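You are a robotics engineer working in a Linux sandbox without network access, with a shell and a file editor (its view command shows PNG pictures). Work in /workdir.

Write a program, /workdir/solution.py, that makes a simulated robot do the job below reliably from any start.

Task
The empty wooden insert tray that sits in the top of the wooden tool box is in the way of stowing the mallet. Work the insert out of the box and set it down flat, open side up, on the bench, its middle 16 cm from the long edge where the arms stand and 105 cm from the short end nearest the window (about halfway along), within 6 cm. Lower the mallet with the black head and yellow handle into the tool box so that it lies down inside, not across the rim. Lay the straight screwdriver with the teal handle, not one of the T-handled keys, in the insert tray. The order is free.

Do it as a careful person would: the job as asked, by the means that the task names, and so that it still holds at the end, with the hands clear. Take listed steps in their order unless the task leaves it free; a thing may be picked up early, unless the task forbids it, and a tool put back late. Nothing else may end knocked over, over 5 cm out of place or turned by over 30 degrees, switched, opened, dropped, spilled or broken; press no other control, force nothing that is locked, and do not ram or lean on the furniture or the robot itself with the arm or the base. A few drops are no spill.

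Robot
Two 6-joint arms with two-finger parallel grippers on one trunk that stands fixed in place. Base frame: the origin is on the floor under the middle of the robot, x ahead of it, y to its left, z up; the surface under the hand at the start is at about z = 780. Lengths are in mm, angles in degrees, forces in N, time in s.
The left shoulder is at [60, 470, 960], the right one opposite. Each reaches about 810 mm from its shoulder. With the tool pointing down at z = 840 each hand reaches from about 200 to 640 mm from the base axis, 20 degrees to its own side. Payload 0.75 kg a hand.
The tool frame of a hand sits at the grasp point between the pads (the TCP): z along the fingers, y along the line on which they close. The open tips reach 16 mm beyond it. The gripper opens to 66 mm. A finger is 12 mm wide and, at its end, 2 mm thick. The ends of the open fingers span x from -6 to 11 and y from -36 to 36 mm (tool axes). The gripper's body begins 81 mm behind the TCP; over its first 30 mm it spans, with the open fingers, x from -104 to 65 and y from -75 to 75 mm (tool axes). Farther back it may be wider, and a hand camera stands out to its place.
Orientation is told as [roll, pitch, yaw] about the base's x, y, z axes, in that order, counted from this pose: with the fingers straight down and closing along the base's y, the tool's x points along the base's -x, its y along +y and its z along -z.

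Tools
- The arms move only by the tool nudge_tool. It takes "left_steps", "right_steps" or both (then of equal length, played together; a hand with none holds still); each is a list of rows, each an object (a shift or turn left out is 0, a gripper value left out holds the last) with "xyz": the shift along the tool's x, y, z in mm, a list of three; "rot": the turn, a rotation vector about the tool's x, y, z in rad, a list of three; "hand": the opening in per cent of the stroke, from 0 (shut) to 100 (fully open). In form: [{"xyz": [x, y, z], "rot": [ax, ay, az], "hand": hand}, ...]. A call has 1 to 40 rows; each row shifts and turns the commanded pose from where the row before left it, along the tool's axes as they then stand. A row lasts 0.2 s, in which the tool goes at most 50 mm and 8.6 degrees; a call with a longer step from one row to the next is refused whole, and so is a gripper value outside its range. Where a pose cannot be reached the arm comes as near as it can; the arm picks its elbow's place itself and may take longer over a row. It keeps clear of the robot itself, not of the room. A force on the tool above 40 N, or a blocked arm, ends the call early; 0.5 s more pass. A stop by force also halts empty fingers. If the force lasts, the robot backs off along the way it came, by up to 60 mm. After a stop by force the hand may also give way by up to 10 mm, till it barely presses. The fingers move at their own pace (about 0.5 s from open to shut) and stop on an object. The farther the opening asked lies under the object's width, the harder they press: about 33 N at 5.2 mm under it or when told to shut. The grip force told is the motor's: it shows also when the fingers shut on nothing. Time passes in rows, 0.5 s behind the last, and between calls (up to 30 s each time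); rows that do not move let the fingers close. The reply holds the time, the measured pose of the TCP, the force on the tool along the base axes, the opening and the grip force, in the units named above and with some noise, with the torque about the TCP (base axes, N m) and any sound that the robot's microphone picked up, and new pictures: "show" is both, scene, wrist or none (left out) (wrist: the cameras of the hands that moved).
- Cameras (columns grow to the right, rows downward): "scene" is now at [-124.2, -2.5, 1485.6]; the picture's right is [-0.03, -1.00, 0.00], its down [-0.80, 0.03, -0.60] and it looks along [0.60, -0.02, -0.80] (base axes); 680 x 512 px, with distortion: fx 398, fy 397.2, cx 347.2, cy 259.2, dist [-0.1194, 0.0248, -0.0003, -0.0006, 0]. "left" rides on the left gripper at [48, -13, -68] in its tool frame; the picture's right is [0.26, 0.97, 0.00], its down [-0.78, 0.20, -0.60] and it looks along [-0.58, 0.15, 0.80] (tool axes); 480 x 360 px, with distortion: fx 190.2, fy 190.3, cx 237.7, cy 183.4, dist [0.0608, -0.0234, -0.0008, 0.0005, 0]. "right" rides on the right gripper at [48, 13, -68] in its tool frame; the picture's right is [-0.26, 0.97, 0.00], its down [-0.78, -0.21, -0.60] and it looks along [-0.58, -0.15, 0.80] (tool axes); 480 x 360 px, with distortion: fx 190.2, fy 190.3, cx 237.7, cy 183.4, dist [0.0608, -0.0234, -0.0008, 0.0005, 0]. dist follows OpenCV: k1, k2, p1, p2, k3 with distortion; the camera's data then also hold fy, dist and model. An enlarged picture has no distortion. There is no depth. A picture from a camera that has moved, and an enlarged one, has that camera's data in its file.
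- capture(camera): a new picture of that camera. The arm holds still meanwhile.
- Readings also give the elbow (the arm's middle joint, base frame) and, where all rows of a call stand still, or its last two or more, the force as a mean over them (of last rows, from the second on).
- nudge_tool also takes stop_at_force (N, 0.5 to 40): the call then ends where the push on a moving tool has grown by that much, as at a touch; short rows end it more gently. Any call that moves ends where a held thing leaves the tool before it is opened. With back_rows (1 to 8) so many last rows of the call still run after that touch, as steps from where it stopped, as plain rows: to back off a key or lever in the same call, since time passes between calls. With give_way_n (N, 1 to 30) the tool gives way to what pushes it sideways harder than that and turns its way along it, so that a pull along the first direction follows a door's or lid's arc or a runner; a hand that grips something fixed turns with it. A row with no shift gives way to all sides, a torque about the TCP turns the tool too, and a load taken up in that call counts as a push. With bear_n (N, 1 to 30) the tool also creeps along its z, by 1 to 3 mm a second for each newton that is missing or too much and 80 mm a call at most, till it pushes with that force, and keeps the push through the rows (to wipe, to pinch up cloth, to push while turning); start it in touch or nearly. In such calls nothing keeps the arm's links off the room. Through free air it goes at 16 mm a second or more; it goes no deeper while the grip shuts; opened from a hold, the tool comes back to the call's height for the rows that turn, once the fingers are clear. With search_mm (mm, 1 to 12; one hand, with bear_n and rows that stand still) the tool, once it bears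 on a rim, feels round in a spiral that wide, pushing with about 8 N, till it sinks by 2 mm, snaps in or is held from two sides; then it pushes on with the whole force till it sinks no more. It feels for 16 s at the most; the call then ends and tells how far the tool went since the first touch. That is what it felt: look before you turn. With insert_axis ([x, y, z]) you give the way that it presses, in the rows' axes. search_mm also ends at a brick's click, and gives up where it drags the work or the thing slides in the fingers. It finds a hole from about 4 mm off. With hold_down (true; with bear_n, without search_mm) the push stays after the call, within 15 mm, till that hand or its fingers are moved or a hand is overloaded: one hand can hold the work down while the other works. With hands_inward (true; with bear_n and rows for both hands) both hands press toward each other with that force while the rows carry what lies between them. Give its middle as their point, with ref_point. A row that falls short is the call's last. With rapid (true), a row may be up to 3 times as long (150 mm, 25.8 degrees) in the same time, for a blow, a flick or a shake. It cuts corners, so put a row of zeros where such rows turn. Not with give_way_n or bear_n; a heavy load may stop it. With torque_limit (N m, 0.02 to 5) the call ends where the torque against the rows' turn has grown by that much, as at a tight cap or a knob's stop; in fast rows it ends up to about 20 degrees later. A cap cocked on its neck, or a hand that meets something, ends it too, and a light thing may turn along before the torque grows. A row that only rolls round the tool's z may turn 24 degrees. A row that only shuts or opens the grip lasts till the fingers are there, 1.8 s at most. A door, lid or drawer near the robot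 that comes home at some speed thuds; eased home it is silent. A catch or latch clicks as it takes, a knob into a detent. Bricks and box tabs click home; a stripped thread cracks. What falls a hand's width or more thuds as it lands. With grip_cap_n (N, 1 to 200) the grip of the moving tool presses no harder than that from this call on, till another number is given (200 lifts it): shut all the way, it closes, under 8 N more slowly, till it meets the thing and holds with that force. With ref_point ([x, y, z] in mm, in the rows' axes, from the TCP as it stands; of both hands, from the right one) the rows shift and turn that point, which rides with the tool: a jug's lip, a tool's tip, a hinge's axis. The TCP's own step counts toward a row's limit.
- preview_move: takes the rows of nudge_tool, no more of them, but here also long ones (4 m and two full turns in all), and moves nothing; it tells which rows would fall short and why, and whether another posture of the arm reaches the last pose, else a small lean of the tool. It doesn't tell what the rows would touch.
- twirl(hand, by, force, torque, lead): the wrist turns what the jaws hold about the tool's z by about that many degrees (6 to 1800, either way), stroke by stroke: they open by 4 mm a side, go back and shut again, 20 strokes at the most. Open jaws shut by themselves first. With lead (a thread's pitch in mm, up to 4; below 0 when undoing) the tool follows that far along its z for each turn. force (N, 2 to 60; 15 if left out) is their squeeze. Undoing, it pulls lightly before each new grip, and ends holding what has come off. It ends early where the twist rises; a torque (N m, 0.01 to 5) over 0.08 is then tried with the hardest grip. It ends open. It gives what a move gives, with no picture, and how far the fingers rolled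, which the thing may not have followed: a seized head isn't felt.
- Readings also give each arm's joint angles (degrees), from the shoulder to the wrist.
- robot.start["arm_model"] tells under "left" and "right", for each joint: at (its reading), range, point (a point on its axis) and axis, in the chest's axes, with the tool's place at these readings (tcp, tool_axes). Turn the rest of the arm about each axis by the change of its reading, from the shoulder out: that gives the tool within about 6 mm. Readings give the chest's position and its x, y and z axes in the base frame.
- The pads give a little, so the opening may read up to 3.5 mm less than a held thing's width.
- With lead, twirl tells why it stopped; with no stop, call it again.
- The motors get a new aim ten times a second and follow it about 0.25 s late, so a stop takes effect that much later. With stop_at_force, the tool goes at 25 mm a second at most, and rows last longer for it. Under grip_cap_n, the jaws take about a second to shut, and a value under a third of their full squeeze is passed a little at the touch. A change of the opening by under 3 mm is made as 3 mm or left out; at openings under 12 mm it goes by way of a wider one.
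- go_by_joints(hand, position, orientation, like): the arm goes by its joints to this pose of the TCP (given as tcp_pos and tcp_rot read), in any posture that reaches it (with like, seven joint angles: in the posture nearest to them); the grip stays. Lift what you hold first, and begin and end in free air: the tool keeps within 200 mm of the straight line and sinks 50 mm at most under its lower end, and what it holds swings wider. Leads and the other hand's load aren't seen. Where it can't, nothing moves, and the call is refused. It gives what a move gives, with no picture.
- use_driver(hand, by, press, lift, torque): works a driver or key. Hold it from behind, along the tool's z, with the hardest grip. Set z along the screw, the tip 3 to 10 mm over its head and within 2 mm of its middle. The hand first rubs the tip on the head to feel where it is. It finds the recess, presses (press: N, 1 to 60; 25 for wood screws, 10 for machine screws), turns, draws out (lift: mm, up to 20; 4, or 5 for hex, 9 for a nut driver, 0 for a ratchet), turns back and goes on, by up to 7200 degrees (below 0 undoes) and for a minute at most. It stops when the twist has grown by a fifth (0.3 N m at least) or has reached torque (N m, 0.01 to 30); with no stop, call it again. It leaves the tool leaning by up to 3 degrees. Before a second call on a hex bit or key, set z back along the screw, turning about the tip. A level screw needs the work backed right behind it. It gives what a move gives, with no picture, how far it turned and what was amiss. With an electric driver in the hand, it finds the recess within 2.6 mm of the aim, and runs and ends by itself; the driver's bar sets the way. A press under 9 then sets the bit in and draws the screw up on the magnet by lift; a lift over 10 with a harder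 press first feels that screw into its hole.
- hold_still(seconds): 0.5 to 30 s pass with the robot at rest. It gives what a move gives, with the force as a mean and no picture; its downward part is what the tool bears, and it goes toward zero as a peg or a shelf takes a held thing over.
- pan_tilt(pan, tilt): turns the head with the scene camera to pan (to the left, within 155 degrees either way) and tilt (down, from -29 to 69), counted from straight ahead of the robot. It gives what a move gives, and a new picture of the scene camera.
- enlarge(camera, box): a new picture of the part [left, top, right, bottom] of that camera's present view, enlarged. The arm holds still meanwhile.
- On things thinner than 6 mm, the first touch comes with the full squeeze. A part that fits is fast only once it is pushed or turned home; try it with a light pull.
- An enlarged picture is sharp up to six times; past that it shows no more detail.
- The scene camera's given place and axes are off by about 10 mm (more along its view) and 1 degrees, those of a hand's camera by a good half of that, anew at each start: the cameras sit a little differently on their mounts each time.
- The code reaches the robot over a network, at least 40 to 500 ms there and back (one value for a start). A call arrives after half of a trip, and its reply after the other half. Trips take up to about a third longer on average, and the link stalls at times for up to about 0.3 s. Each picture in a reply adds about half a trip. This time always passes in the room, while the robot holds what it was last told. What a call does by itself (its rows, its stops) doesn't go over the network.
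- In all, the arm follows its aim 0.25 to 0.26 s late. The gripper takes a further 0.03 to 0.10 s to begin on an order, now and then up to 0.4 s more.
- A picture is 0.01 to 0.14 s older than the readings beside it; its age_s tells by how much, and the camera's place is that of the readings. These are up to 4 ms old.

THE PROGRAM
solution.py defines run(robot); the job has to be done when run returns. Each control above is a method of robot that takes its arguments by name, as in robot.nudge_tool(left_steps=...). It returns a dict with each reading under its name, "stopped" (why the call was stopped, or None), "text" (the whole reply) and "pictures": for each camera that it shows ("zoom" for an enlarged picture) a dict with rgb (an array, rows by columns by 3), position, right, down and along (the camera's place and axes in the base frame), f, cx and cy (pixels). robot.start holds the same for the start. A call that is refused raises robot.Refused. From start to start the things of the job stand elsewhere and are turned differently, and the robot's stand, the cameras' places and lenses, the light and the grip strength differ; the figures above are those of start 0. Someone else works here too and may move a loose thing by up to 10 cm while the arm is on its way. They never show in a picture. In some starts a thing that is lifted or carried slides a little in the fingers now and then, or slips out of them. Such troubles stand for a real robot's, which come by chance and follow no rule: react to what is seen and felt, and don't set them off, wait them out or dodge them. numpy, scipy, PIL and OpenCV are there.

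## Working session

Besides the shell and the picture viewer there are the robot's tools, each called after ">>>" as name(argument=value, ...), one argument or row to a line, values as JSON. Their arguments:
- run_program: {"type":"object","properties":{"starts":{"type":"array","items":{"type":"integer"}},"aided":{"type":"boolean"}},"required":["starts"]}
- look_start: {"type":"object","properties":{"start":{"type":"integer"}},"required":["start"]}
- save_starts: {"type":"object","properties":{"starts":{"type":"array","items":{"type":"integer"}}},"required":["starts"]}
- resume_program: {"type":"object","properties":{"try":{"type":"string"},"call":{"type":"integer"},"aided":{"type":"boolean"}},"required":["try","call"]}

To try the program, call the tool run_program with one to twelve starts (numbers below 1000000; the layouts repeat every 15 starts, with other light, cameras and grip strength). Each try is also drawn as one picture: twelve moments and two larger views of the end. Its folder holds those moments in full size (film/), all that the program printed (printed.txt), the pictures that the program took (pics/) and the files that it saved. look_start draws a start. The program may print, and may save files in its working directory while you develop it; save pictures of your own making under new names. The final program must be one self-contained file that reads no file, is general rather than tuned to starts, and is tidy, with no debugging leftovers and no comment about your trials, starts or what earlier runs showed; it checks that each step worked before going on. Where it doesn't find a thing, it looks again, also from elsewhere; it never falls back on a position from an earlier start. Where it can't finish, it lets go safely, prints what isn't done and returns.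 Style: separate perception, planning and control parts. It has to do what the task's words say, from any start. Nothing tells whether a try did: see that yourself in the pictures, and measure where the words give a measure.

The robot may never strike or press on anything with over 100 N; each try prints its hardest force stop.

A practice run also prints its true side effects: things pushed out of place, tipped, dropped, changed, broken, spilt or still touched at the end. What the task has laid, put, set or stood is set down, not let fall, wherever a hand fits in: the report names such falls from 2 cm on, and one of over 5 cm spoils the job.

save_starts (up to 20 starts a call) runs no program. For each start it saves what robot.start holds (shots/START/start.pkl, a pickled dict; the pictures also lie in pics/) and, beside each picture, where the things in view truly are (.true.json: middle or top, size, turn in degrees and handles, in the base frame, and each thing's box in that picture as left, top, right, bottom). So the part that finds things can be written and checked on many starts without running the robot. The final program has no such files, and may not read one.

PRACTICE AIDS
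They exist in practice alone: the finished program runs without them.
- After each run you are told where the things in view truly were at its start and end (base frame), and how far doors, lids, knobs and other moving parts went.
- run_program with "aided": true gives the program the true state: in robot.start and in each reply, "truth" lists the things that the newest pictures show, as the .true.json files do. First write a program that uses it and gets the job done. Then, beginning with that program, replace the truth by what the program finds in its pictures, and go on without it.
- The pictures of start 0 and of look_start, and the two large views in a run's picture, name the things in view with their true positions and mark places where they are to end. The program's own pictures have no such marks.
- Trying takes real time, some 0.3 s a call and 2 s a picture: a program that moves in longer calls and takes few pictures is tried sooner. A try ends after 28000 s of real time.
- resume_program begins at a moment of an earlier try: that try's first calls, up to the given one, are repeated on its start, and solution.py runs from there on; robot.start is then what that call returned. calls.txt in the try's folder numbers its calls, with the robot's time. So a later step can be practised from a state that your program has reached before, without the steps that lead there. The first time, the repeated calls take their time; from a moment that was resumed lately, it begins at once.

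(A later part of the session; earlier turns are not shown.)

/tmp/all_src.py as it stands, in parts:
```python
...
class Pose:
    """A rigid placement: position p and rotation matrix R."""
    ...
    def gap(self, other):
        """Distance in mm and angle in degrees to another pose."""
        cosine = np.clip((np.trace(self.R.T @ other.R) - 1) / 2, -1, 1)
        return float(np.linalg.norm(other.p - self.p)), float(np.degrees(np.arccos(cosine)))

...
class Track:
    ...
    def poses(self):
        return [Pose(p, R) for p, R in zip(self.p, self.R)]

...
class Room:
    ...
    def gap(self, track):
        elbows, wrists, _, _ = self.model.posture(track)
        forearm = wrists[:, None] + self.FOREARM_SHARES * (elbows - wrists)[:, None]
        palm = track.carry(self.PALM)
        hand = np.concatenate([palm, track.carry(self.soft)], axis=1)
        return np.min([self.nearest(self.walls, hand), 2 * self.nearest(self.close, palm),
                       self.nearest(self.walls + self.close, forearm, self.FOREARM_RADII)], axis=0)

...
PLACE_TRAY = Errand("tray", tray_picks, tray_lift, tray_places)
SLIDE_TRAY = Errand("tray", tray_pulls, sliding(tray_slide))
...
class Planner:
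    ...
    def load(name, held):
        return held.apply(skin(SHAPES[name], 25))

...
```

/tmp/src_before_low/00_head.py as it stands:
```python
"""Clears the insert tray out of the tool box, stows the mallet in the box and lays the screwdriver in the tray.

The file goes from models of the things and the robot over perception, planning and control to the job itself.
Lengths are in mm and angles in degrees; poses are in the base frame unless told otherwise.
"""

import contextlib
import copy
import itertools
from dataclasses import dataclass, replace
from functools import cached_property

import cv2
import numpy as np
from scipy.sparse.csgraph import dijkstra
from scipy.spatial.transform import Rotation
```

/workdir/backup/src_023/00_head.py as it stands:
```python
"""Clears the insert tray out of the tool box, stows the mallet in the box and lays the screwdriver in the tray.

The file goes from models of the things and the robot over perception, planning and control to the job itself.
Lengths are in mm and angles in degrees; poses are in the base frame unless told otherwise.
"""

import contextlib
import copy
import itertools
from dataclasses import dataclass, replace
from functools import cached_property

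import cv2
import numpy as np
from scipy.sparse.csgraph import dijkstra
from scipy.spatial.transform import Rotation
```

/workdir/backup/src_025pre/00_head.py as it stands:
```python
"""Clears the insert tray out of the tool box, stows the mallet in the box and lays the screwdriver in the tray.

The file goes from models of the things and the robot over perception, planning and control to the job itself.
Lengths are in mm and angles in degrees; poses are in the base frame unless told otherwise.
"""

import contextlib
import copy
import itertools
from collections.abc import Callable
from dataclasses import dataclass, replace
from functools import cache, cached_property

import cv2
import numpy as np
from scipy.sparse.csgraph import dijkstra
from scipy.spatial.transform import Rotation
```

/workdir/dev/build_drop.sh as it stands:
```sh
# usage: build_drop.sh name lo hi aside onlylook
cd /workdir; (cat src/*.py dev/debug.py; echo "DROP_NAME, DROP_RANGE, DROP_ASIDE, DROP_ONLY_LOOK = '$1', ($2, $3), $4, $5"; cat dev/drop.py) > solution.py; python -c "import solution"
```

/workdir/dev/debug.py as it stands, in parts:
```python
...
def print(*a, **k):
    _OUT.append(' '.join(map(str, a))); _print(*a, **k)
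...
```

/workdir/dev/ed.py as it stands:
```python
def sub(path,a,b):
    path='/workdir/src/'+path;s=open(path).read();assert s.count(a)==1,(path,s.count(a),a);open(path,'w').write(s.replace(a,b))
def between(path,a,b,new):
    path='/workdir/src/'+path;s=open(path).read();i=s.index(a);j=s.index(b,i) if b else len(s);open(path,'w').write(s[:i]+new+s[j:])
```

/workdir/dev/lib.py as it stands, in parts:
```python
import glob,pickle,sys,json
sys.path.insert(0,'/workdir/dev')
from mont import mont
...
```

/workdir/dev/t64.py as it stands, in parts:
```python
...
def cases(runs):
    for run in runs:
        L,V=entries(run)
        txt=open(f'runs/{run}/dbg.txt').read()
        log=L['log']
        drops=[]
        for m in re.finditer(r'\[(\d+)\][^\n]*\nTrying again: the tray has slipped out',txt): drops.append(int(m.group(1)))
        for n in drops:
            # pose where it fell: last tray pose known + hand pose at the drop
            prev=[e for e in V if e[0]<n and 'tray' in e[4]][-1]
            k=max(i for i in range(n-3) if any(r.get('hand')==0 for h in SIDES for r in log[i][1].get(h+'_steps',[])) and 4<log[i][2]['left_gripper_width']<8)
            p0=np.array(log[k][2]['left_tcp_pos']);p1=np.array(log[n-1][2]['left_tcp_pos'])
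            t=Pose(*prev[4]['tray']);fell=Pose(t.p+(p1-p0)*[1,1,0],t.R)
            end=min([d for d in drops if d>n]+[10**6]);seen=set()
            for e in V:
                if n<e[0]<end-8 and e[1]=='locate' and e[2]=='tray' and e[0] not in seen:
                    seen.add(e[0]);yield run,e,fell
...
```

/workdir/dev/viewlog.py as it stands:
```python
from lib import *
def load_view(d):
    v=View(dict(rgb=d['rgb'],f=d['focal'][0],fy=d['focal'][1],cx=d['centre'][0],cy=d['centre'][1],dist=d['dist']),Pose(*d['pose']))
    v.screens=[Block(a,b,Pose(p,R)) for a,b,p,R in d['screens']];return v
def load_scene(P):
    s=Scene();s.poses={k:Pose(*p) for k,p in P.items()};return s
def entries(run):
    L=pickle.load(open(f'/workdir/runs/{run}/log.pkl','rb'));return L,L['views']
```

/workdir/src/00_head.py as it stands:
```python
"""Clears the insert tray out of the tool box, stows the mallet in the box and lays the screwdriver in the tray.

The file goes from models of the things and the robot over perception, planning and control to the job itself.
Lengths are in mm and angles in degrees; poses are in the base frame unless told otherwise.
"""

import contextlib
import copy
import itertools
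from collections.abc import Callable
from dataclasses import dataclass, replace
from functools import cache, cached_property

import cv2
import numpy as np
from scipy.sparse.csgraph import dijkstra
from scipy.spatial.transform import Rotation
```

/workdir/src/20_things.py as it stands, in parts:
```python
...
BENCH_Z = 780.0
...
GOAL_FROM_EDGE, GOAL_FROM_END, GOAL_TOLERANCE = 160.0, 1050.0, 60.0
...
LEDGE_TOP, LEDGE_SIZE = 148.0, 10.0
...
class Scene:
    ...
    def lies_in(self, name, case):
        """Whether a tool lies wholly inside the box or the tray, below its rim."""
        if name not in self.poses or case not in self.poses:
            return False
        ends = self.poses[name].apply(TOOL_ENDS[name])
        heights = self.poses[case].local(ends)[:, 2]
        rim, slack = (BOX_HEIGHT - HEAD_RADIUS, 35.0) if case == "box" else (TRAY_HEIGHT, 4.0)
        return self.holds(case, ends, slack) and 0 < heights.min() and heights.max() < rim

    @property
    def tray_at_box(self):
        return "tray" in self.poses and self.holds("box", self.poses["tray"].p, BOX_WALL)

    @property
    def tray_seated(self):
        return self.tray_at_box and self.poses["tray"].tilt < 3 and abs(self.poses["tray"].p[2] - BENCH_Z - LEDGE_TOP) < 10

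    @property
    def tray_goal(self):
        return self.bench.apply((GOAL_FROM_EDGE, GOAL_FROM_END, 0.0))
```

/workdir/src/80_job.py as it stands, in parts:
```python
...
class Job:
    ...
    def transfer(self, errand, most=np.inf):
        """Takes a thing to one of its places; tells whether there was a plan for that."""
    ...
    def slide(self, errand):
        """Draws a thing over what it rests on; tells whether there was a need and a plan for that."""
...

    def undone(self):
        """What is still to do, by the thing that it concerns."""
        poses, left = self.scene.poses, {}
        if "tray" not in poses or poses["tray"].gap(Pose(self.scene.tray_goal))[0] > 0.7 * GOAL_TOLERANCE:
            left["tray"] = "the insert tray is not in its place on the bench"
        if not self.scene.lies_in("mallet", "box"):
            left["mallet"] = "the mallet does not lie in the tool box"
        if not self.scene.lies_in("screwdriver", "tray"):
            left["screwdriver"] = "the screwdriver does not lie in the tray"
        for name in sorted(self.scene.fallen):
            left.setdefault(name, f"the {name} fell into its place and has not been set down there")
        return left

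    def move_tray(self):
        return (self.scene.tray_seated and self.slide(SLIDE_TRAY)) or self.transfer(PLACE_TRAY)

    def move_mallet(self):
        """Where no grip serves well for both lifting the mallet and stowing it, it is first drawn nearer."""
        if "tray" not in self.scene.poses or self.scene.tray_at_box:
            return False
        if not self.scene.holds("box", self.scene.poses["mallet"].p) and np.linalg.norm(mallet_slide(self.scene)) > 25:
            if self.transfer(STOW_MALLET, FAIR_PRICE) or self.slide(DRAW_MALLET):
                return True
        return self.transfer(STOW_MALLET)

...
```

```bash
cd /workdir && sed -i 's/from functools import cache, cached_property/from functools import cached_property/' src/00_head.py && grep -l "DROP" runs/024*/dbg.txt | tr '\n' ' '; head -c 0 /dev/null; sed -i 's#Trying again: the tray has slipped out#Trying again: the tray has slipped out#' dev/t64.py; timeout 570 python dev/t64.py 4 $(grep -l "tray has slipped" runs/024*/dbg.txt runs/026_start16[678]/dbg.txt runs/026_start170/dbg.txt | cut -d/ -f2)
```

```text
runs/024_start135/dbg.txt runs/024_start136/dbg.txt runs/024_start137/dbg.txt runs/024_start138/dbg.txt runs/024_start139/dbg.txt runs/024_start140/dbg.txt runs/024_start141/dbg.txt runs/024_start142/dbg.txt runs/024_start144/dbg.txt runs/024_start145/dbg.txt runs/024_start146/dbg.txt 024_start135 56 1 fell [-6. 62.] true [-6. 69. 72.] 23 err [-61.4   5.  104.5] tilt 24 ev 10 7s
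024_start135 59 2 fell [-6. 63.] true [-6. 70. 72.] 23 err [-5.9 -1.5 22.1] tilt 28 ev 15 8s
024_start135 63 2 fell [-6. 63.] true [-5. 70. 72.] 23 err [ 0.5 -3.1  1.5] tilt 24 ev 26 8s
024_start136 53 1 fell [  3. 156.] true [  2. 158. 184.] 13 err [-2.8 -1.8  1.2] tilt 13 ev 18 6s
024_start136 56 2 fell [  3. 156.] true [  2. 158. 184.] 13 err [-2.8 -1.9  1. ] tilt 13 ev 23 7s
024_start136 60 2 fell [  3. 156.] true [  2. 158. 184.] 13 err [-0.3 -1.2 -1.2] tilt 13 ev 20 7s
024_start137 53 1 fell [  9. 212.] true [-10. 232.  98.] 90 err [ 3.8  1.3 -1.8] tilt 90 ev 12 6s
024_start137 56 2 fell [ 10. 212.] true [ -9. 232.  98.] 90 err [128.9  44.1  16.1] tilt 62 ev 21 7s
024_start137 60 2 fell [ 11. 212.] true [ -9. 232.  98.] 90 err [ 3.4  1.1 -1.2] tilt 90 ev 12 6s
024_start138 63 1 fell [  3. 175.] true [ -3. 174. 188.] 16 err [ 3.  -0.   0.4] tilt 16 ev 16 6s
024_start138 66 2 fell [  2. 175.] true [ -4. 174. 188.] 16 err [ 3.  -0.4 -1.3] tilt 14 ev 20 8s
024_start138 70 2 fell [  3. 175.] true [ -3. 174. 188.] 16 err [ 2.4 -0.2  0.8] tilt 17 ev 19 8s
024_start139 59 1 fell [ -1. 104.] true [  1. 101. 178.] 10 err [-29.8   1.2  13.1] tilt 11 ev 10 6s
024_start139 62 2 fell [ -1. 104.] true [  1. 102. 178.] 10 err [ -1.    1.3 -16. ] tilt 0 ev 4 8s
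024_start139 66 2 fell [ -1. 104.] true [  2. 101. 178.] 10 err [-6.1  2.   2.7] tilt 11 ev 15 7s
024_start140 55 1 fell [  2. 285.] true [-29. 321.  14.] 0 err [-3.4  1.4 -3.5] tilt 1 ev 6 6s
024_start140 58 2 fell [  4. 286.] true [-27. 322.  14.] 0 err [-1.9  2.3 -5.5] tilt 1 ev 11 7s
024_start140 62 2 fell [  4. 286.] true [-27. 323.  14.] 0 err [-3.5  1.3 -3.6] tilt 1 ev 7 7s
024_start141 59 1 fell [  1. 220.] true [  6. 247.  97.] 72 err [-13.5  -5.1   9.4] tilt 70 ev 16 6s
024_start141 62 2 fell [  1. 220.] true [  6. 247.  97.] 72 err [-4.3 -5.2  3.7] tilt 72 ev 14 8s
024_start141 66 2 fell [  1. 220.] true [  6. 247.  97.] 72 err [-2.8 -2.1  1. ] tilt 70 ev 16 7s
024_start142 54 1 fell [-33. 337.] true [  5. 342.  14.] 0 err [-8.1 -3.3  0. ] tilt 0 ev 11 6s
024_start142 57 2 fell [-32. 337.] true [  6. 342.  14.] 0 err [-8.  -3.2  0. ] tilt 0 ev 16 8s
024_start142 61 2 fell [-32. 337.] true [  6. 342.  14.] 0 err [-8.1 -3.3  0. ] tilt 0 ev 10 7s
024_start144 52 1 fell [ -0. 245.] true [  1. 252.  97.] 71 err [-1.2 -7.1 -0.9] tilt 71 ev 21 6s
024_start144 55 2 fell [  0. 244.] true [  1. 251.  97.] 71 err [ -4.9 -10.1   5.7] tilt 71 ev 22 8s
024_start144 59 2 fell [  1. 244.] true [  2. 251.  97.] 71 err [-1.1 -7.2 -0.9] tilt 71 ev 21 7s
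024_start145 59 1 fell [  0. 280.] true [-13. 310.  14.] 0 err [-0.1 -2.5  0. ] tilt 0 ev 14 6s
024_start145 62 2 fell [  1. 282.] true [-12. 312.  14.] 0 err [-0.1 -2.6  0. ] tilt 0 ev 16 8s
024_start145 66 2 fell [  1. 282.] true [-12. 312.  14.] 0 err [-0.1 -2.4  0. ] tilt 0 ev 14 7s
024_start146 60 1 fell [  8. 250.] true [  8. 243.  97.] 70 err [ 1.2  2.5 -0.4] tilt 71 ev 7 6s
024_start146 63 2 fell [  9. 250.] true [  8. 243.  97.] 70 err [-10.2  -5.5  16.7] tilt 70 ev 16 8s
024_start146 67 2 fell [  9. 250.] true [  9. 243.  97.] 70 err [ 1.   2.4 -0.4] tilt 71 ev 8 7s
026_start166 53 1 fell [-1. 53.] true [  2.  49. 177.] 8 err [-4.8  3.5  2.3] tilt 8 ev 11 7s
026_start166 58 2 fell [-1. 53.] true [  2.  49. 177.] 8 err [-4.8  3.3  3.3] tilt 7 ev 13 8s
026_start166 73 2 fell [-1. 53.] true [  1. 333.  14.] 0  7s
026_start166 75 1 fell [-1. 53.] true [  1. 333.  14.] 0 err [-10.9   2.2   0. ] tilt 0 ev 10 7s
026_start167 58 1 fell [ -6. 296.] true [ -9. 304.  14.] 0 err [ 2.1 -2.9  0. ] tilt 0 ev 12 5s
026_start167 63 2 fell [ -6. 296.] true [ -9. 304.  14.] 0 err [ 2.  -2.9  0. ] tilt 0 ev 15 7s
026_start167 79 2 fell [ -6. 296.] true [  5. 355.  14.] 0 err [ 2.4 -3.5  0. ] tilt 0 ev 17 8s
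026_start167 81 1 fell [ -6. 296.] true [  5. 355.  14.] 0 err [ 2.4 -3.4  0. ] tilt 0 ev 13 6s
026_start168 58 1 fell [  4. 163.] true [  0. 170. 192.] 0 err [ 4.1 -0.7 -0.3] tilt 0 ev 18 6s
026_start168 62 2 fell [  4. 163.] true [  0. 170. 192.] 0 err [ 4.4 -0.6 -0.9] tilt 0 ev 21 7s
026_start168 75 1 fell [  1. 344.] true [ -4. 344.  14.] 0 err [ 3.7 -1.3  0. ] tilt 0 ev 15 5s
026_start168 82 1 fell [  1. 344.] true [ -4. 344.  14.] 0 err [ 3.7 -1.3  0. ] tilt 0 ev 14 5s
026_start168 100 1 fell [  1. 344.] true [ -4. 344.  14.] 0 err [ 3.7 -1.3  0. ] tilt 0 ev 15 5s
026_start168 140 1 fell [  1. 344.] true [ -4. 344.  14.] 0 err [ 3.7 -1.3  0. ] tilt 0 ev 15 5s
026_start170 57 1 fell [ 5. 65.] true [  3.  70. 162.] 0 err [-3.5 -2.   0. ] tilt 0 ev 13 7s
026_start170 62 2 fell [ 5. 65.] true [  3.  70. 162.] 0 err [-3.4 -1.9  0. ] tilt 0 ev 13 8s
026_start170 75 1 fell [ 5. 66.] true [  2.  30. 162.] 0 err [-3.  -2.1  0. ] tilt 0 ev 14 7s
026_start170 80 2 fell [ 5. 65.] true [  2.  30. 162.] 0 err [-2.8 -2.   0. ] tilt 0 ev 17 9s
```

```bash
cd /workdir && cat > /tmp/e.py <<'EOF'
import sys; sys.path.insert(0,'/workdir/dev')
from ed import *
between('80_job.py','    def undone(self):','    def move_mallet','''    def undone(self):
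        """What is still to do, by the thing that it concerns and in the order in which to do it."""
        scene = self.scene
        checks = (("tray", scene.tray_placed, "the insert tray is not in its place on the bench"),
                  ("mallet", scene.lies_in("mallet", "box"), "the mallet does not lie in the tool box"),
                  ("screwdriver", scene.lies_in("screwdriver", "tray"), "the screwdriver does not lie in the tray"))
        return {name: f"the {name} fell into its place and has not been set down there" if done else fault
                for name, done, fault in checks if not done or name in scene.fallen}

    def move_tray(self):
        """A tray that has fallen under the ledges cannot be lifted past them."""
        if self.scene.tray_at_box and self.scene.poses["tray"].p[2] < BENCH_Z + LEDGE_TOP - 40:
            return False
        return (self.scene.tray_seated and self.slide(SLIDE_TRAY)) or self.transfer(PLACE_TRAY)

''')
sub('20_things.py','''    @property
    def tray_goal(self):''','''    @property
    def tray_placed(self):
        distance = self.poses["tray"].gap(Pose(self.tray_goal))[0] if "tray" in self.poses else np.inf
        return distance < 0.7 * GOAL_TOLERANCE and self.poses["tray"].tilt < 3

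    @property
    def tray_goal(self):''')
EOF
python /tmp/e.py; sh dev/build_drop.sh tray 0.36 0.5 3.0 False && echo ok
```

```text
ok
```

>>> run_program(
  starts=[171,172,173,174],
  aided=true,
)

```text
start 171: the program ran to its end; ended at 155 s after 81 calls; force stops 0; side effects: none; picture: runs/027_start171/film.png
truly, at the start (base frame, mm): tool tray middle [390.0, 69.0, 942.0], turned -90.0 degrees; stone workbench top [850.0, 340.0, 780.0], turned -90.0 degrees; rubber mallet middle [516.0, -342.0, 809.0], turned 15.0 degrees; wooden tool box middle [397.0, -20.0, 869.0], turned -90.0 degrees; teal screwdriver middle [618.0, 233.0, 789.0], turned -147.0 degrees; tool tray top [390.0, 69.0, 934.0], turned -90.0 degrees; adjustable spanner middle [309.0, -85.0, 798.0], turned -89.0 degrees; long T-handle hex key middle [374.0, 50.0, 795.0], turned -96.0 degrees; 13 mm spanner middle [444.0, 34.0, 794.0], turned -78.0 degrees; long red screwdriver middle [485.0, -78.0, 800.0], turned -91.0 degrees
truly, at the end (base frame, mm): tool tray middle [395.0, 332.0, 794.0], turned 0.0 degrees; stone workbench top [850.0, 340.0, 780.0], turned -90.0 degrees; rubber mallet middle [516.0, -342.0, 809.0], turned 15.0 degrees; wooden tool box middle [397.0, -20.0, 869.0], turned -90.0 degrees; teal screwdriver middle [618.0, 233.0, 789.0], turned -147.0 degrees; tool tray top [395.0, 332.0, 786.0], turned 0.0 degrees; clutch rotor middle [475.0, 725.0, 840.0], turned to -0.0 degrees (shut 0.0, open 360.0); primer bulb middle [445.0, 787.0, 873.0], slid to -0.0 (shut 0.0, open 6.0); stripped engine middle [501.0, 747.0, 844.0], turned -90.0 degrees; spark plug middle [558.0, -559.0, 791.0], turned -78.0 degrees; choke lever middle [487.0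, 821.0, 893.0], turned to 0.0 degrees (shut 0.0, open 60.0)
truly, parts that move: clutch rotor turns from 0 (shut) to 360 (open) degrees: -0 at the start, -0 to -0 on the way, -0 at the end; primer bulb slides from 0 (shut) to 6 (open) mm: -0 at the start, -0 to -0 on the way, -0 at the end; choke lever turns from 0 (shut) to 60 (open) degrees: 0 at the start, 0 to 0 on the way, 0 at the end; clutch drum turns from 0 (shut) to 360 (open) degrees: 0 at the start, 0 to 0 on the way, 0 at the end
DROP at share 0.40 aside 1.8: [2.9, 216.4, 201.9] [1.9, 2.1, 0.5]
Trying again: the tray has slipped out.
Not done: practice ended early.

start 172: the program ran to its end; ended at 151 s after 79 calls; force stops 0; side effects: tool tray was dropped, not set down; picture: runs/027_start172/film.png
truly, at the start (base frame, mm): tool tray middle [440.0, 69.0, 942.0], turned -90.0 degrees; stone workbench top [900.0, 340.0, 780.0], turned -90.0 degrees; rubber mallet middle [570.0, -310.0, 809.0], turned -177.0 degrees; wooden tool box middle [447.0, -20.0, 869.0], turned -90.0 degrees; teal screwdriver middle [636.0, 349.0, 789.0], turned 68.0 degrees; tool tray top [440.0, 69.0, 934.0], turned -90.0 degrees; adjustable spanner middle [359.0, -85.0, 798.0], turned -89.0 degrees; 13 mm spanner middle [494.0, 34.0, 794.0], turned -78.0 degrees; long red screwdriver middle [535.0, -78.0, 800.0], turned -91.0 degrees
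truly, at the end (base frame, mm): tool tray middle [433.0, 332.0, 794.0], turned -91.0 degrees; stone workbench top [900.0, 340.0, 780.0], turned -90.0 degrees; rubber mallet middle [570.0, -310.0, 809.0], turned -177.0 degrees; wooden tool box middle [447.0, -20.0, 869.0], turned -90.0 degrees; teal screwdriver middle [636.0, 349.0, 789.0], turned 68.0 degrees; tool tray top [433.0, 332.0, 786.0], turned -91.0 degrees; primer bulb middle [495.0, 788.0, 873.0], slid to -0.0 (shut 0.0, open 6.0); clutch rotor middle [525.0, 725.0, 840.0], turned to -0.0 degrees (shut 0.0, open 360.0)
truly, parts that move: primer bulb slides from 0 (shut) to 6 (open) mm: -0 at the start, -0 to -0 on the way, -0 at the end; clutch rotor turns from 0 (shut) to 360 (open) degrees: -0 at the start, -0 to -0 on the way, -0 at the end; clutch drum turns from 0 (shut) to 360 (open) degrees: 0 at the start, 0 to 0 on the way, 0 at the end; choke lever turns from 0 (shut) to 60 (open) degrees: 0 at the start, 0 to 0 on the way, 0 at the end
DROP at share 0.48 aside 3.4: [3.6, 356.4, 202.1] [0.5, 2.7, -0.0]
Trying again: the tray has slipped out.
Not done: practice ended early.

start 173: the program ran to its end; ended at 421 s after 138 calls; force stops 0; side effects: tool tray tipped; tool tray was dropped, not set down; picture: runs/027_start173/film.png
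truly, at the start (base frame, mm): tool tray middle [390.0, 119.0, 942.0], turned -90.0 degrees; stone workbench top [850.0, 390.0, 780.0], turned -90.0 degrees; rubber mallet middle [706.0, -123.0, 809.0], turned -173.0 degrees; wooden tool box middle [397.0, 30.0, 869.0], turned -90.0 degrees; teal screwdriver middle [575.0, 345.0, 789.0], turned -95.0 degrees; tool tray top [390.0, 119.0, 934.0], turned -90.0 degrees; 13 mm spanner middle [444.0, 84.0, 794.0], turned -78.0 degrees
truly, at the end (base frame, mm): tool tray middle [390.0, 389.0, 794.0], turned 89.0 degrees; stone workbench top [850.0, 390.0, 780.0], turned -90.0 degrees; rubber mallet middle [706.0, -123.0, 809.0], turned -173.0 degrees; wooden tool box middle [397.0, 30.0, 869.0], turned -90.0 degrees; teal screwdriver middle [575.0, 345.0, 789.0], turned -95.0 degrees; tool tray top [390.0, 389.0, 802.0], turned 89.0 degrees; clutch rotor middle [475.0, 775.0, 840.0], turned to -0.0 degrees (shut 0.0, open 360.0); primer bulb middle [445.0, 838.0, 873.0], slid to -0.0 (shut 0.0, open 6.0); spark plug middle [558.0, -508.0, 791.0], turned -78.0 degrees
truly, parts that move: clutch rotor turns from 0 (shut) to 360 (open) degrees: -0 at the start, -0 to -0 on the way, -0 at the end; primer bulb slides from 0 (shut) to 6 (open) mm: -0 at the start, -0 to -0 on the way, -0 at the end; clutch drum turns from 0 (shut) to 360 (open) degrees: 0 at the start, 0 to 0 on the way, 0 at the end
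DROP at share 0.42 aside -0.8: [-1.9, 214.5, 216.9] [2.2, 1.8, 0.3]
Trying again: the tray has slipped out.
Not done: the insert tray is not in its place on the bench; the mallet does not lie in the tool box; the screwdriver does not lie in the tray.

start 174: the program ran to its end; ended at 174 s after 78 calls; force stops 0; side effects: none; picture: runs/027_start174/film.png
truly, at the start (base frame, mm): tool tray middle [390.0, 69.0, 942.0], turned -90.0 degrees; stone workbench top [850.0, 340.0, 780.0], turned -90.0 degrees; rubber mallet middle [618.0, -320.0, 809.0], turned -170.0 degrees; wooden tool box middle [397.0, -20.0, 869.0], turned -90.0 degrees; teal screwdriver middle [681.0, 241.0, 789.0], turned -148.0 degrees; tool tray top [390.0, 69.0, 934.0], turned -90.0 degrees; adjustable spanner middle [309.0, -85.0, 798.0], turned -89.0 degrees; 13 mm spanner middle [444.0, 34.0, 794.0], turned -78.0 degrees; long red screwdriver middle [485.0, -78.0, 800.0], turned -91.0 degrees
truly, at the end (base frame, mm): tool tray middle [399.0, 333.0, 794.0], turned -89.0 degrees; stone workbench top [850.0, 340.0, 780.0], turned -90.0 degrees; rubber mallet middle [618.0, -320.0, 809.0], turned -170.0 degrees; wooden tool box middle [397.0, -20.0, 869.0], turned -90.0 degrees; teal screwdriver middle [681.0, 241.0, 789.0], turned -148.0 degrees; tool tray top [399.0, 333.0, 786.0], turned -89.0 degrees; primer bulb middle [445.0, 788.0, 873.0], slid to -0.0 (shut 0.0, open 6.0); clutch rotor middle [475.0, 725.0, 840.0], turned to -0.0 degrees (shut 0.0, open 360.0); stripped engine middle [501.0, 747.0, 844.0], turned -90.0 degrees; spark plug middle [558.0, -558.0, 791.0], turned -78.0 degrees; choke lever middle [487.0, 821.0, 893.0], turned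 to 0.0 degrees (shut 0.0, open 60.0)
truly, parts that move: clutch rotor turns from 0 (shut) to 360 (open) degrees: -0 at the start, -0 to -0 on the way, -0 at the end; primer bulb slides from 0 (shut) to 6 (open) mm: -0 at the start, -0 to -0 on the way, -0 at the end; choke lever turns from 0 (shut) to 60 (open) degrees: 0 at the start, 0 to 0 on the way, 0 at the end; clutch drum turns from 0 (shut) to 360 (open) degrees: 0 at the start, 0 to 0 on the way, 0 at the end
DROP at share 0.50 aside -2.4: [-2.5, 261.8, 212.5] [0.3, 2.0, -0.2]
Trying again: the tray has slipped out.
Not done: practice ended early.
```

```bash
cd /workdir && python dev/brief.py 027; for s in 171 172; do echo == $s; grep -v "hand \|jaws" runs/027_start$s/dbg.txt | sed -n '/DROP/,$p' | cut -c1-190 | head -32; done
```

```text
027_start171 
  15 r tray_pull 0.17 t30 s f1 w5.9 f2 
  36 l tray_pick 0.41 t10 f1 w5.6 h(4,1°) 
   !! DROP at share 0.40 aside 1.8: [2.9, 216.4, 201.9] [1.9, 2.1, 0.5] w0.0 
   !! Trying again: the tray has slipped out. ERRtra@56[2,-18,7] 
  57 l tray_pick 0.45 t73 ERRtra@60[2,-18,7] s f-0 w5.9 h(4,3°) ERRtra@69[3,-18,6] h(13,4°) f-5 
   !! Not done: practice ended early.
027_start172 
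  15 r tray_pull 0.25 t35 s f3 w5.7 f-0 
  35 l tray_pick 0.43 t20 f2 w5.7 h(3,1°) 
   !! DROP at share 0.48 aside 3.4: [3.6, 356.4, 202.1] [0.5, 2.7, -0.0] w0.0 
   !! Trying again: the tray has slipped out. 
  57 l tray_pick 0.04 t0 f-0 w5.7 h(5,2°) f-2 
   !! Not done: practice ended early.
027_start173 
  15 l tray_pull 0.59 t35 
  15 r tray_pull 0.55 t35 f2 w5.8 f-0 
  35 l tray_pick 0.02 t5 f1 w5.4 h(2,2°) 
   !! DROP at share 0.42 aside -0.8: [-1.9, 214.5, 216.9] [2.2, 1.8, 0.3] w0.0 
   !! Trying again: the tray has slipped out. no-tra VIEW no-tra VIEW no-tra VIEW no-tra VIEW no-tra VIEW no-tra VIEW no-tra VIEW no-tra VIEW no-tra VIEW no-tra VIEW no-tra VIEW no-tra VIEW no-tra VIEW VIEW VIEW no-tra VIEW no-tra VIEW no-tra VIEW no-tra VIEW no-tra VIEW no-tra VIEW VIEW 
   !! Not done: the insert tray is not in its place on the bench; the mallet does not lie in the tool box; the screw
027_start174 
  15 r tray_pull 0.21 t35 f2 w5.7 f-0 
  33 l tray_pick 0.18 t10 s f1 w5.7 h(4,1°) 
   !! DROP at share 0.50 aside -2.4: [-2.5, 261.8, 212.5] [0.3, 2.0, -0.2] w0.0 
   !! Trying again: the tray has slipped out. 
  55 l tray_pick 0.55 t68 f-0 w5.7 h(5,1°) ERRtra@66[-1,-17,10] h(13,2°) s f1 
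   !! Not done: practice ended early.
== 171
DROP at share 0.40 aside 1.8: [2.9, 216.4, 201.9] [1.9, 2.1, 0.5]
[51] move1 l [ 395.8 283.9 1040. ] x180 t9>179 off [0.8 0. 1.2] 0.4 lead [ 2.4 -2. 10.5] F [ 0. -1. -10.] w 14.9
[54] move1 l [ 396.9 283.8 1102.6] x-180 t10>178 off [-0.7 0.7 -2.3] 0.1 lead [ 4.8 -3.5 1. ] F [-10. 7. -10.] w 27.0
Trying again: the tray has slipped out.
[55] move1 l [ 300. 520. 1150.] x180 t0>-180 off [ 2.5 3.7 -2.5] 0.9 lead [-0.9 -5.6 9.6] F [ 3. 0. -10.] w 27.0
[56] locate tray True [412.5 207.2 871.4] 3.4 ERR [ 2.5 -17.8 7.4] 0.4 truetilt 73 (7s)
[57] locate mallet True [ 633.3 -317.5 809.6] -165.5 ERRmid [-8.9 -8.1 0.6] -0.5 truetilt 0
[57] pick l tray_pick 0.45 [416.6 200.4 968.7] x179 t73>88
[59] move1 l [419.1 276.8 992.3] x179 t73>88 off [-2.5 -4.1 1. ] 1.3 lead [ 2.4 -2.5 -5.1] F [2. 1. 5.] w 66.0
[60] locate tray True [412.1 207.1 871.3] 3.2 ERR [ 2.1 -17.9 7.3] 0.2 truetilt 73 (8s)
[62] move1 l [417.5 235.1 979.1] x178 t73>88 off [-0.7 -0.6 2.7] 0.4 lead [ 1.2 -0.5 -7.4] F [4. 0. 5.] w 40.0
[64] STOP row 5 (left hand): changed li
[66] feel -0.5 l [416.2 200.7 968.6] x178 t73>88 off [ 0.3 -0.3 -0.5] 0.2 lead [ 3.2 -2.3 -4.4] F [-13. 5. 3.] w 40.0
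[68] move1 l [415.2 219.8 999.5] x178 t73>88 off [ 1.2 -3.5 -7.8] 1.0 lead [ 0.8 1.5 14.7] F [ -1. -2. -13.] w 5.6
[69] held tray [-2.3 0.3 -3.6 0.4 3.2 -0.2] tilt 72.8 ERR [ 2.6 -18.4 6.4] -5.9 truetilt 73
[69] route tray [[417, 216, 992], [417, 216, 997], [455, 274, 997], [493, 332, 997], [493, 332, 867]]
[70] move4 l [493. 331.8 866.8] x-90 t2>103 off [-5. 2.2 3.9] 0.7 lead [-0.5 0.9 -6.4] F [4. 0. 3.] w 5.6
[71] held tray [ -8.4 1. -12.6 -4.2 -1.8 3. ] tilt 4.1 ERR [ 3.8 -4.3 -4.9] -0.3 truetilt 4
[72] move1 l [497.2 336.2 871.9] x-93 t5>42 off [ 2.3 -2. 0.6] 0.9 lead [ 3.4 1. -1.6] F [-16. 4. -2.] w 5.6
[74] feel -5.0 l [497.2 336.2 811.9] x-93 t5>42 off [-0.4 0.7 -5. ] 0.5 lead [-1.8 1.4 -8.4] F [ 4. -2. 8.] w 5.9
[76] move1 l [497.2 336.2 871.9] x-93 t5>42 off [ 2.8 -0.7 -3.7] 0.1 lead [ 5.6 -1.3 13.6] F [ 0. -1. -10.] w 26.7
[77] locate tray True [394.7 326.1 780. ] 89.6 ERR [-0.3 -5.9 0. ] -0.4 truetilt 0
[78] move2 l [ 300. 520. 1150.] x180 t0>-180 off [2.9 2. 1.7] 0.8 lead [-2.5 -2.5 5.9] F [ 2. -1. -9.] w 26.7
[79] locate tray True [394.4 325.7 780. ] 89.4 ERR [-0.6 -6.3 0. ] -0.6 truetilt 0
[80] locate mallet True [ 632.4 -317.3 810.3] -165.5 ERRmid [-9.8 -7.8 1.2] -0.5 truetilt 0
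[81] locate screwdriver True [645.4 244.6 789. ] -147.1 ERR [ -8.2 -11.6 0. ] -0.1 truetilt 0
Not done: practice ended early.
== 172
DROP at share 0.48 aside 3.4: [3.6, 356.4, 202.1] [0.5, 2.7, -0.0]
[50] move1 l [ 430.5 428.4 1036.6] x-179 t18>179 off [2.8 1.4 3.4] 0.5 lead [-0.7 -1.2 14.3] F [ 2. -2. -10.] w 14.8
[53] move1 l [ 433.2 429.1 1103.2] x-179 t19>178 off [-0.7 0.4 -2.4] 0.3 lead [ 0.1 -1.4 9.3] F [ -5. -0. -10.] w 27.0
Trying again: the tray has slipped out.
[54] move1 l [ 300. 519.9 1150. ] x180 t0>-180 off [ 0.3 -0.2 -0.3] 0.8 lead [-2. -1.4 10.1] F [ 1. -0. -8.] w 27.0
[55] locate tray True [422.8 334.9 780. ] -1.1 ERR [-10.2 -2.1 0. ] 0.9 truetilt 0 (6s)
[56] locate mallet True [ 436.4 -319.5 809.6] 3.6 ERRmid [-3.5 -1.2 0.6] 0.6 truetilt 0
[57] locate screwdriver True [605.8 307.1 789. ] 68.7 ERR [-14.2 -2.5 0. ] 0.7 truetilt 0
[57] pick l tray_pick 0.04 [427.6 429.8 803. ] x179 t0>-180
[59] move1 l [427.6 429.8 858. ] x179 t0>-180 off [-2.6 -3.4 1.2] 0.9 lead [ 4.8 1. -1.5] F [-14. 2. 1.] w 66.1
[60] locate tray True [422.9 334.9 780. ] -1.0 ERR [-10.1 -2.1 0. ] 1.0 truetilt 0 (8s)
[63] move1 l [427.6 429.8 839. ] x179 t0>-180 off [-1.7 0.3 -1. ] 0.5 lead [ 3.4 3.9 -1.1] F [-14. 0. 2.] w 39.9
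[65] feel -0.2 l [427.6 429.8 803. ] x179 t0>-180 off [ 0.5 0.5 -0.2] 0.3 lead [-3.9 3.4 -3.9] F [ 5. -1. 7.] w 39.9
[66] touch [428.2 430.4 802.5] F [ 4. -0. 9.]
[68] move1 l [427.6 429.8 848. ] x179 t0>-180 off [-0.7 1.8 -7. ] 0.8 lead [ 7.7 0.3 15.9] F [ -2. 2. -15.] w 5.7
[69] held tray [ 1.7 0.5 -5.4 1.6 -0.6 -0.1] tilt 1.8 ERR [-8.4 0.2 -3.1] 1.4 truetilt 1
[70] move1 l [426. 429.3 865.8] x-179 t2>71 off [ 0.3 -1.1 -0.5] 0.5 lead [ 7.1 1.5 15.9] F [ -1. -1. -14.] w 5.7
[72] feel -1.9 l [426. 429.3 805.8] x-179 t2>71 off [ 0.7 -1. -2. ] 0.2 lead [-2.1 3.8 -5.6] F [ 3. -1. 12.] w 5.7
[74] move1 l [426. 429.3 865.8] x-179 t2>71 off [ 2.5 0.4 -4.4] 0.5 lead [ 4.9 2.3 12.8] F [ -2. -1. -10.] w 26.6
[75] locate tray True [422.7 333.6 780. ] 1.0 ERR [-10.3 1.6 0. ] 2.0 truetilt 0
[76] move1 l [ 300. 519.9 1150. ] x180 t0>-180 off [ 1.2 4. -0.9] 0.8 lead [-2. -1.9 10.8] F [ 2. -1. -10.] w 26.6
[77] locate tray True [422.6 330.4 780. ] -0.1 ERR [-10.4 -1.6 0. ] 0.9 truetilt 0
[78] locate mallet True [ 436.9 -319.9 809. ] 3.7 ERRmid [-3. -1.4 -0. ] 0.7 truetilt 0
[79] locate screwdriver True [605.9 307. 789. ] 68.7 ERR [-14.2 -2.6 0. ] 0.7 truetilt 0
Not done: practice ended early.
```

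View /workdir/runs/027_start173/film.png

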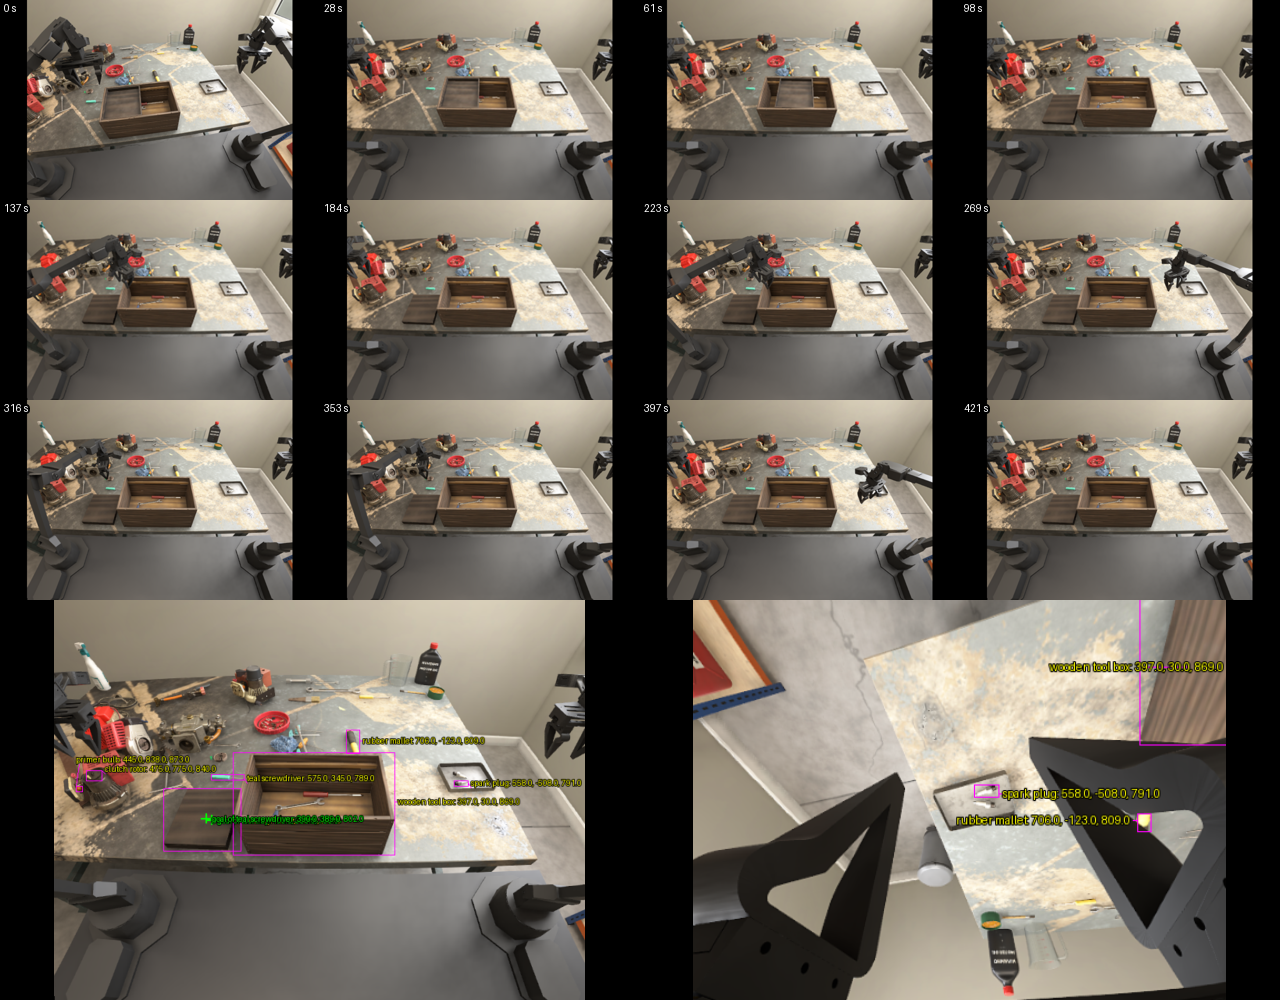

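```bash
cd /workdir && ls runs/027_start172 runs/015_start47; grep -rl "dropped" runs --include=*.txt --include=*.json 2>/dev/null | head; tail -5 runs/027_start172/calls.txt; python - <<'EOF'
import pickle,numpy as np
for run,a,b in (('026_start168',66,76),('026_start165',63,73),('027_start172',48,77)):
    L=pickle.load(open(f'runs/{run}/log.pkl','rb'))['log']
    print(run)
    for i in range(a,b):
        r=L[i][2];t=[x for x in r.get('truth',[]) or [] if x['name']=='tool tray' and 'centre' in x]
        if r.get('stopped') or 'thud' in r.get('text','') or t: print('  ',i+1,r.get('time'),r.get('left_tcp_pos'),r.get('left_gripper_width'),(r.get('stopped') or '')[:50],[l for l in r.get('text','').split('\n') if 'sound' in l or 'thud' in l],[(x['centre'],x['tilt']) for x in t])
EOF
```

```text
runs/015_start47:
calls.txt
dbg.txt
film
film.png
log.pkl
pics
printed.txt
solution.py

runs/027_start172:
calls.txt
dbg.txt
film
film.png
log.pkl
pics
printed.txt
solution.py
75 143.8 s nudge_tool
76 147.4 s nudge_tool
77 148.5 s pan_tilt
78 149.4 s enlarge
79 151.0 s enlarge
026_start168
   67 133.3 [348.3, 244.0, 982.5] 40.0  [] [([344.0, 149.0, 972.0], 0)]
   68 134.7 [348.3, 243.8, 982.1] 5.7  [] [([344.0, 148.0, 972.0], 0)]
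   69 136.0 [347.2, 243.4, 1001.7] 5.7  [] [([342.0, 148.0, 986.0], 3)]
   70 137.0 [347.1, 243.1, 1002.5] 5.7  [] [([342.0, 148.0, 987.0], 3)]
   71 143.6 [345.3, 419.9, 899.2] 0.0 stopped in row 24 (left hand): the held thing left ['heard: thud'] [([340.0, 323.0, 794.0], 0)]
   72 145.0 [345.1, 419.5, 899.1] 27.0  [] [([340.0, 323.0, 794.0], 0)]
   73 146.6 [346.3, 418.8, 956.6] 27.0  [] [([340.0, 323.0, 794.0], 0)]
   74 148.7 [298.5, 518.5, 1148.8] 27.0  [] [([340.0, 323.0, 794.0], 0)]
   75 150.0 [298.5, 519.6, 1150.6] 27.0  [] [([340.0, 323.0, 794.0], 0)]
   76 None None None  [] [([340.0, 323.0, 794.0], 0)]
026_start165
   64 123.1 [228.1, 114.4, 993.3] 40.1  [] [([342.0, 112.0, 972.0], 0)]
   65 124.3 [228.3, 113.7, 994.1] 5.7  [] [([339.0, 112.0, 972.0], 0)]
   66 125.4 [231.9, 116.9, 1004.9] 6.1  [] [([342.0, 114.0, 976.0], 4)]
   67 126.3 [232.3, 117.0, 1006.1] 6.3  [] [([342.0, 114.0, 977.0], 4)]
   68 130.8 [230.9, 331.1, 1010.3] 0.0 stopped in row 14 (left hand): the held thing left [] [([257.0, 314.0, 826.0], 15)]
   69 132.0 [230.9, 331.1, 1010.3] 27.0  [] [([257.0, 314.0, 826.0], 15)]
   70 133.5 [232.5, 329.5, 1068.0] 27.0  [] [([257.0, 314.0, 826.0], 15)]
   71 136.5 [297.8, 519.2, 1151.9] 27.0  [] [([257.0, 314.0, 826.0], 15)]
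   72 137.7 [298.7, 520.0, 1152.5] 27.0  [] [([257.0, 314.0, 826.0], 15)]
   73 None None None  [] [([257.0, 314.0, 826.0], 15)]
027_start172
   49 93.1 [432.7, 426.9, 1012.5] 14.8  ['heard: thud'] [([433.0, 337.0, 794.0], 0)]
   50 94.1 [435.5, 428.3, 1040.9] 14.8  [] [([433.0, 337.0, 794.0], 0)]
   51 95.3 [435.4, 427.6, 1044.1] 0.0  [] [([433.0, 337.0, 794.0], 0)]
   52 96.5 [435.6, 428.1, 1044.5] 27.0  [] [([433.0, 337.0, 794.0], 0)]
   53 97.7 [434.7, 428.0, 1101.7] 27.0  [] [([433.0, 337.0, 794.0], 0)]
   54 99.3 [302.9, 519.1, 1150.6] 27.0  [] [([433.0, 337.0, 794.0], 0)]
   55 100.4 [301.9, 519.6, 1151.3] 27.0  [] [([433.0, 337.0, 794.0], 0)]
   56 None None None  [] [([433.0, 337.0, 794.0], 0)]
   57 None None None  [] [([433.0, 337.0, 794.0], 0)]
   58 110.8 [301.6, 520.0, 1154.3] 66.1  [] [([433.0, 337.0, 794.0], 0)]
   59 114.0 [427.2, 425.0, 860.1] 66.1  [] [([433.0, 337.0, 794.0], 0)]
   60 114.8 [428.3, 424.8, 859.1] 66.1  [] [([433.0, 337.0, 794.0], 0)]
   61 123.9 [431.5, 424.1, 859.7] 39.9  [] [([433.0, 337.0, 794.0], 0)]
   62 124.9 [426.7, 428.0, 838.6] 39.9  [] [([433.0, 337.0, 794.0], 0)]
   63 125.7 [429.1, 430.7, 838.5] 39.9  [] [([433.0, 337.0, 794.0], 0)]
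   64 127.0 [430.8, 430.9, 830.8] 39.9  [] [([433.0, 337.0, 794.0], 0)]
   65 128.8 [431.2, 430.9, 803.3] 39.9  [] [([433.0, 337.0, 794.0], 0)]
   66 130.6 [431.4, 430.9, 803.0] 39.9  [] [([433.0, 337.0, 794.0], 0)]
   67 131.8 [431.5, 431.2, 803.5] 5.7  [] [([433.0, 335.0, 794.0], 0)]
   68 133.2 [430.0, 432.2, 841.0] 5.7  [] [([431.0, 337.0, 829.0], 1)]
   69 134.0 [429.9, 432.1, 841.6] 5.7  [] [([431.0, 337.0, 830.0], 1)]
   70 135.4 [429.5, 428.8, 865.3] 5.7  [] [([434.0, 334.0, 856.0], 1)]
   71 137.0 [427.2, 428.3, 860.5] 5.7  [] [([432.0, 333.0, 852.0], 1)]
   72 140.2 [429.9, 428.9, 803.8] 5.7  [] [([433.0, 332.0, 795.0], 1)]
   73 141.4 [430.9, 429.2, 803.0] 26.6  [] [([433.0, 332.0, 794.0], 0)]
   74 143.0 [431.7, 430.3, 861.4] 26.6  [] [([433.0, 332.0, 794.0], 0)]
   75 143.8 [432.2, 430.4, 862.3] 26.6  [] [([433.0, 332.0, 794.0], 0)]
   76 147.4 [305.0, 522.6, 1148.5] 26.6  [] [([433.0, 332.0, 794.0], 0)]
   77 148.5 [304.2, 523.4, 1149.6] 26.6  [] [([433.0, 332.0, 794.0], 0)]
```

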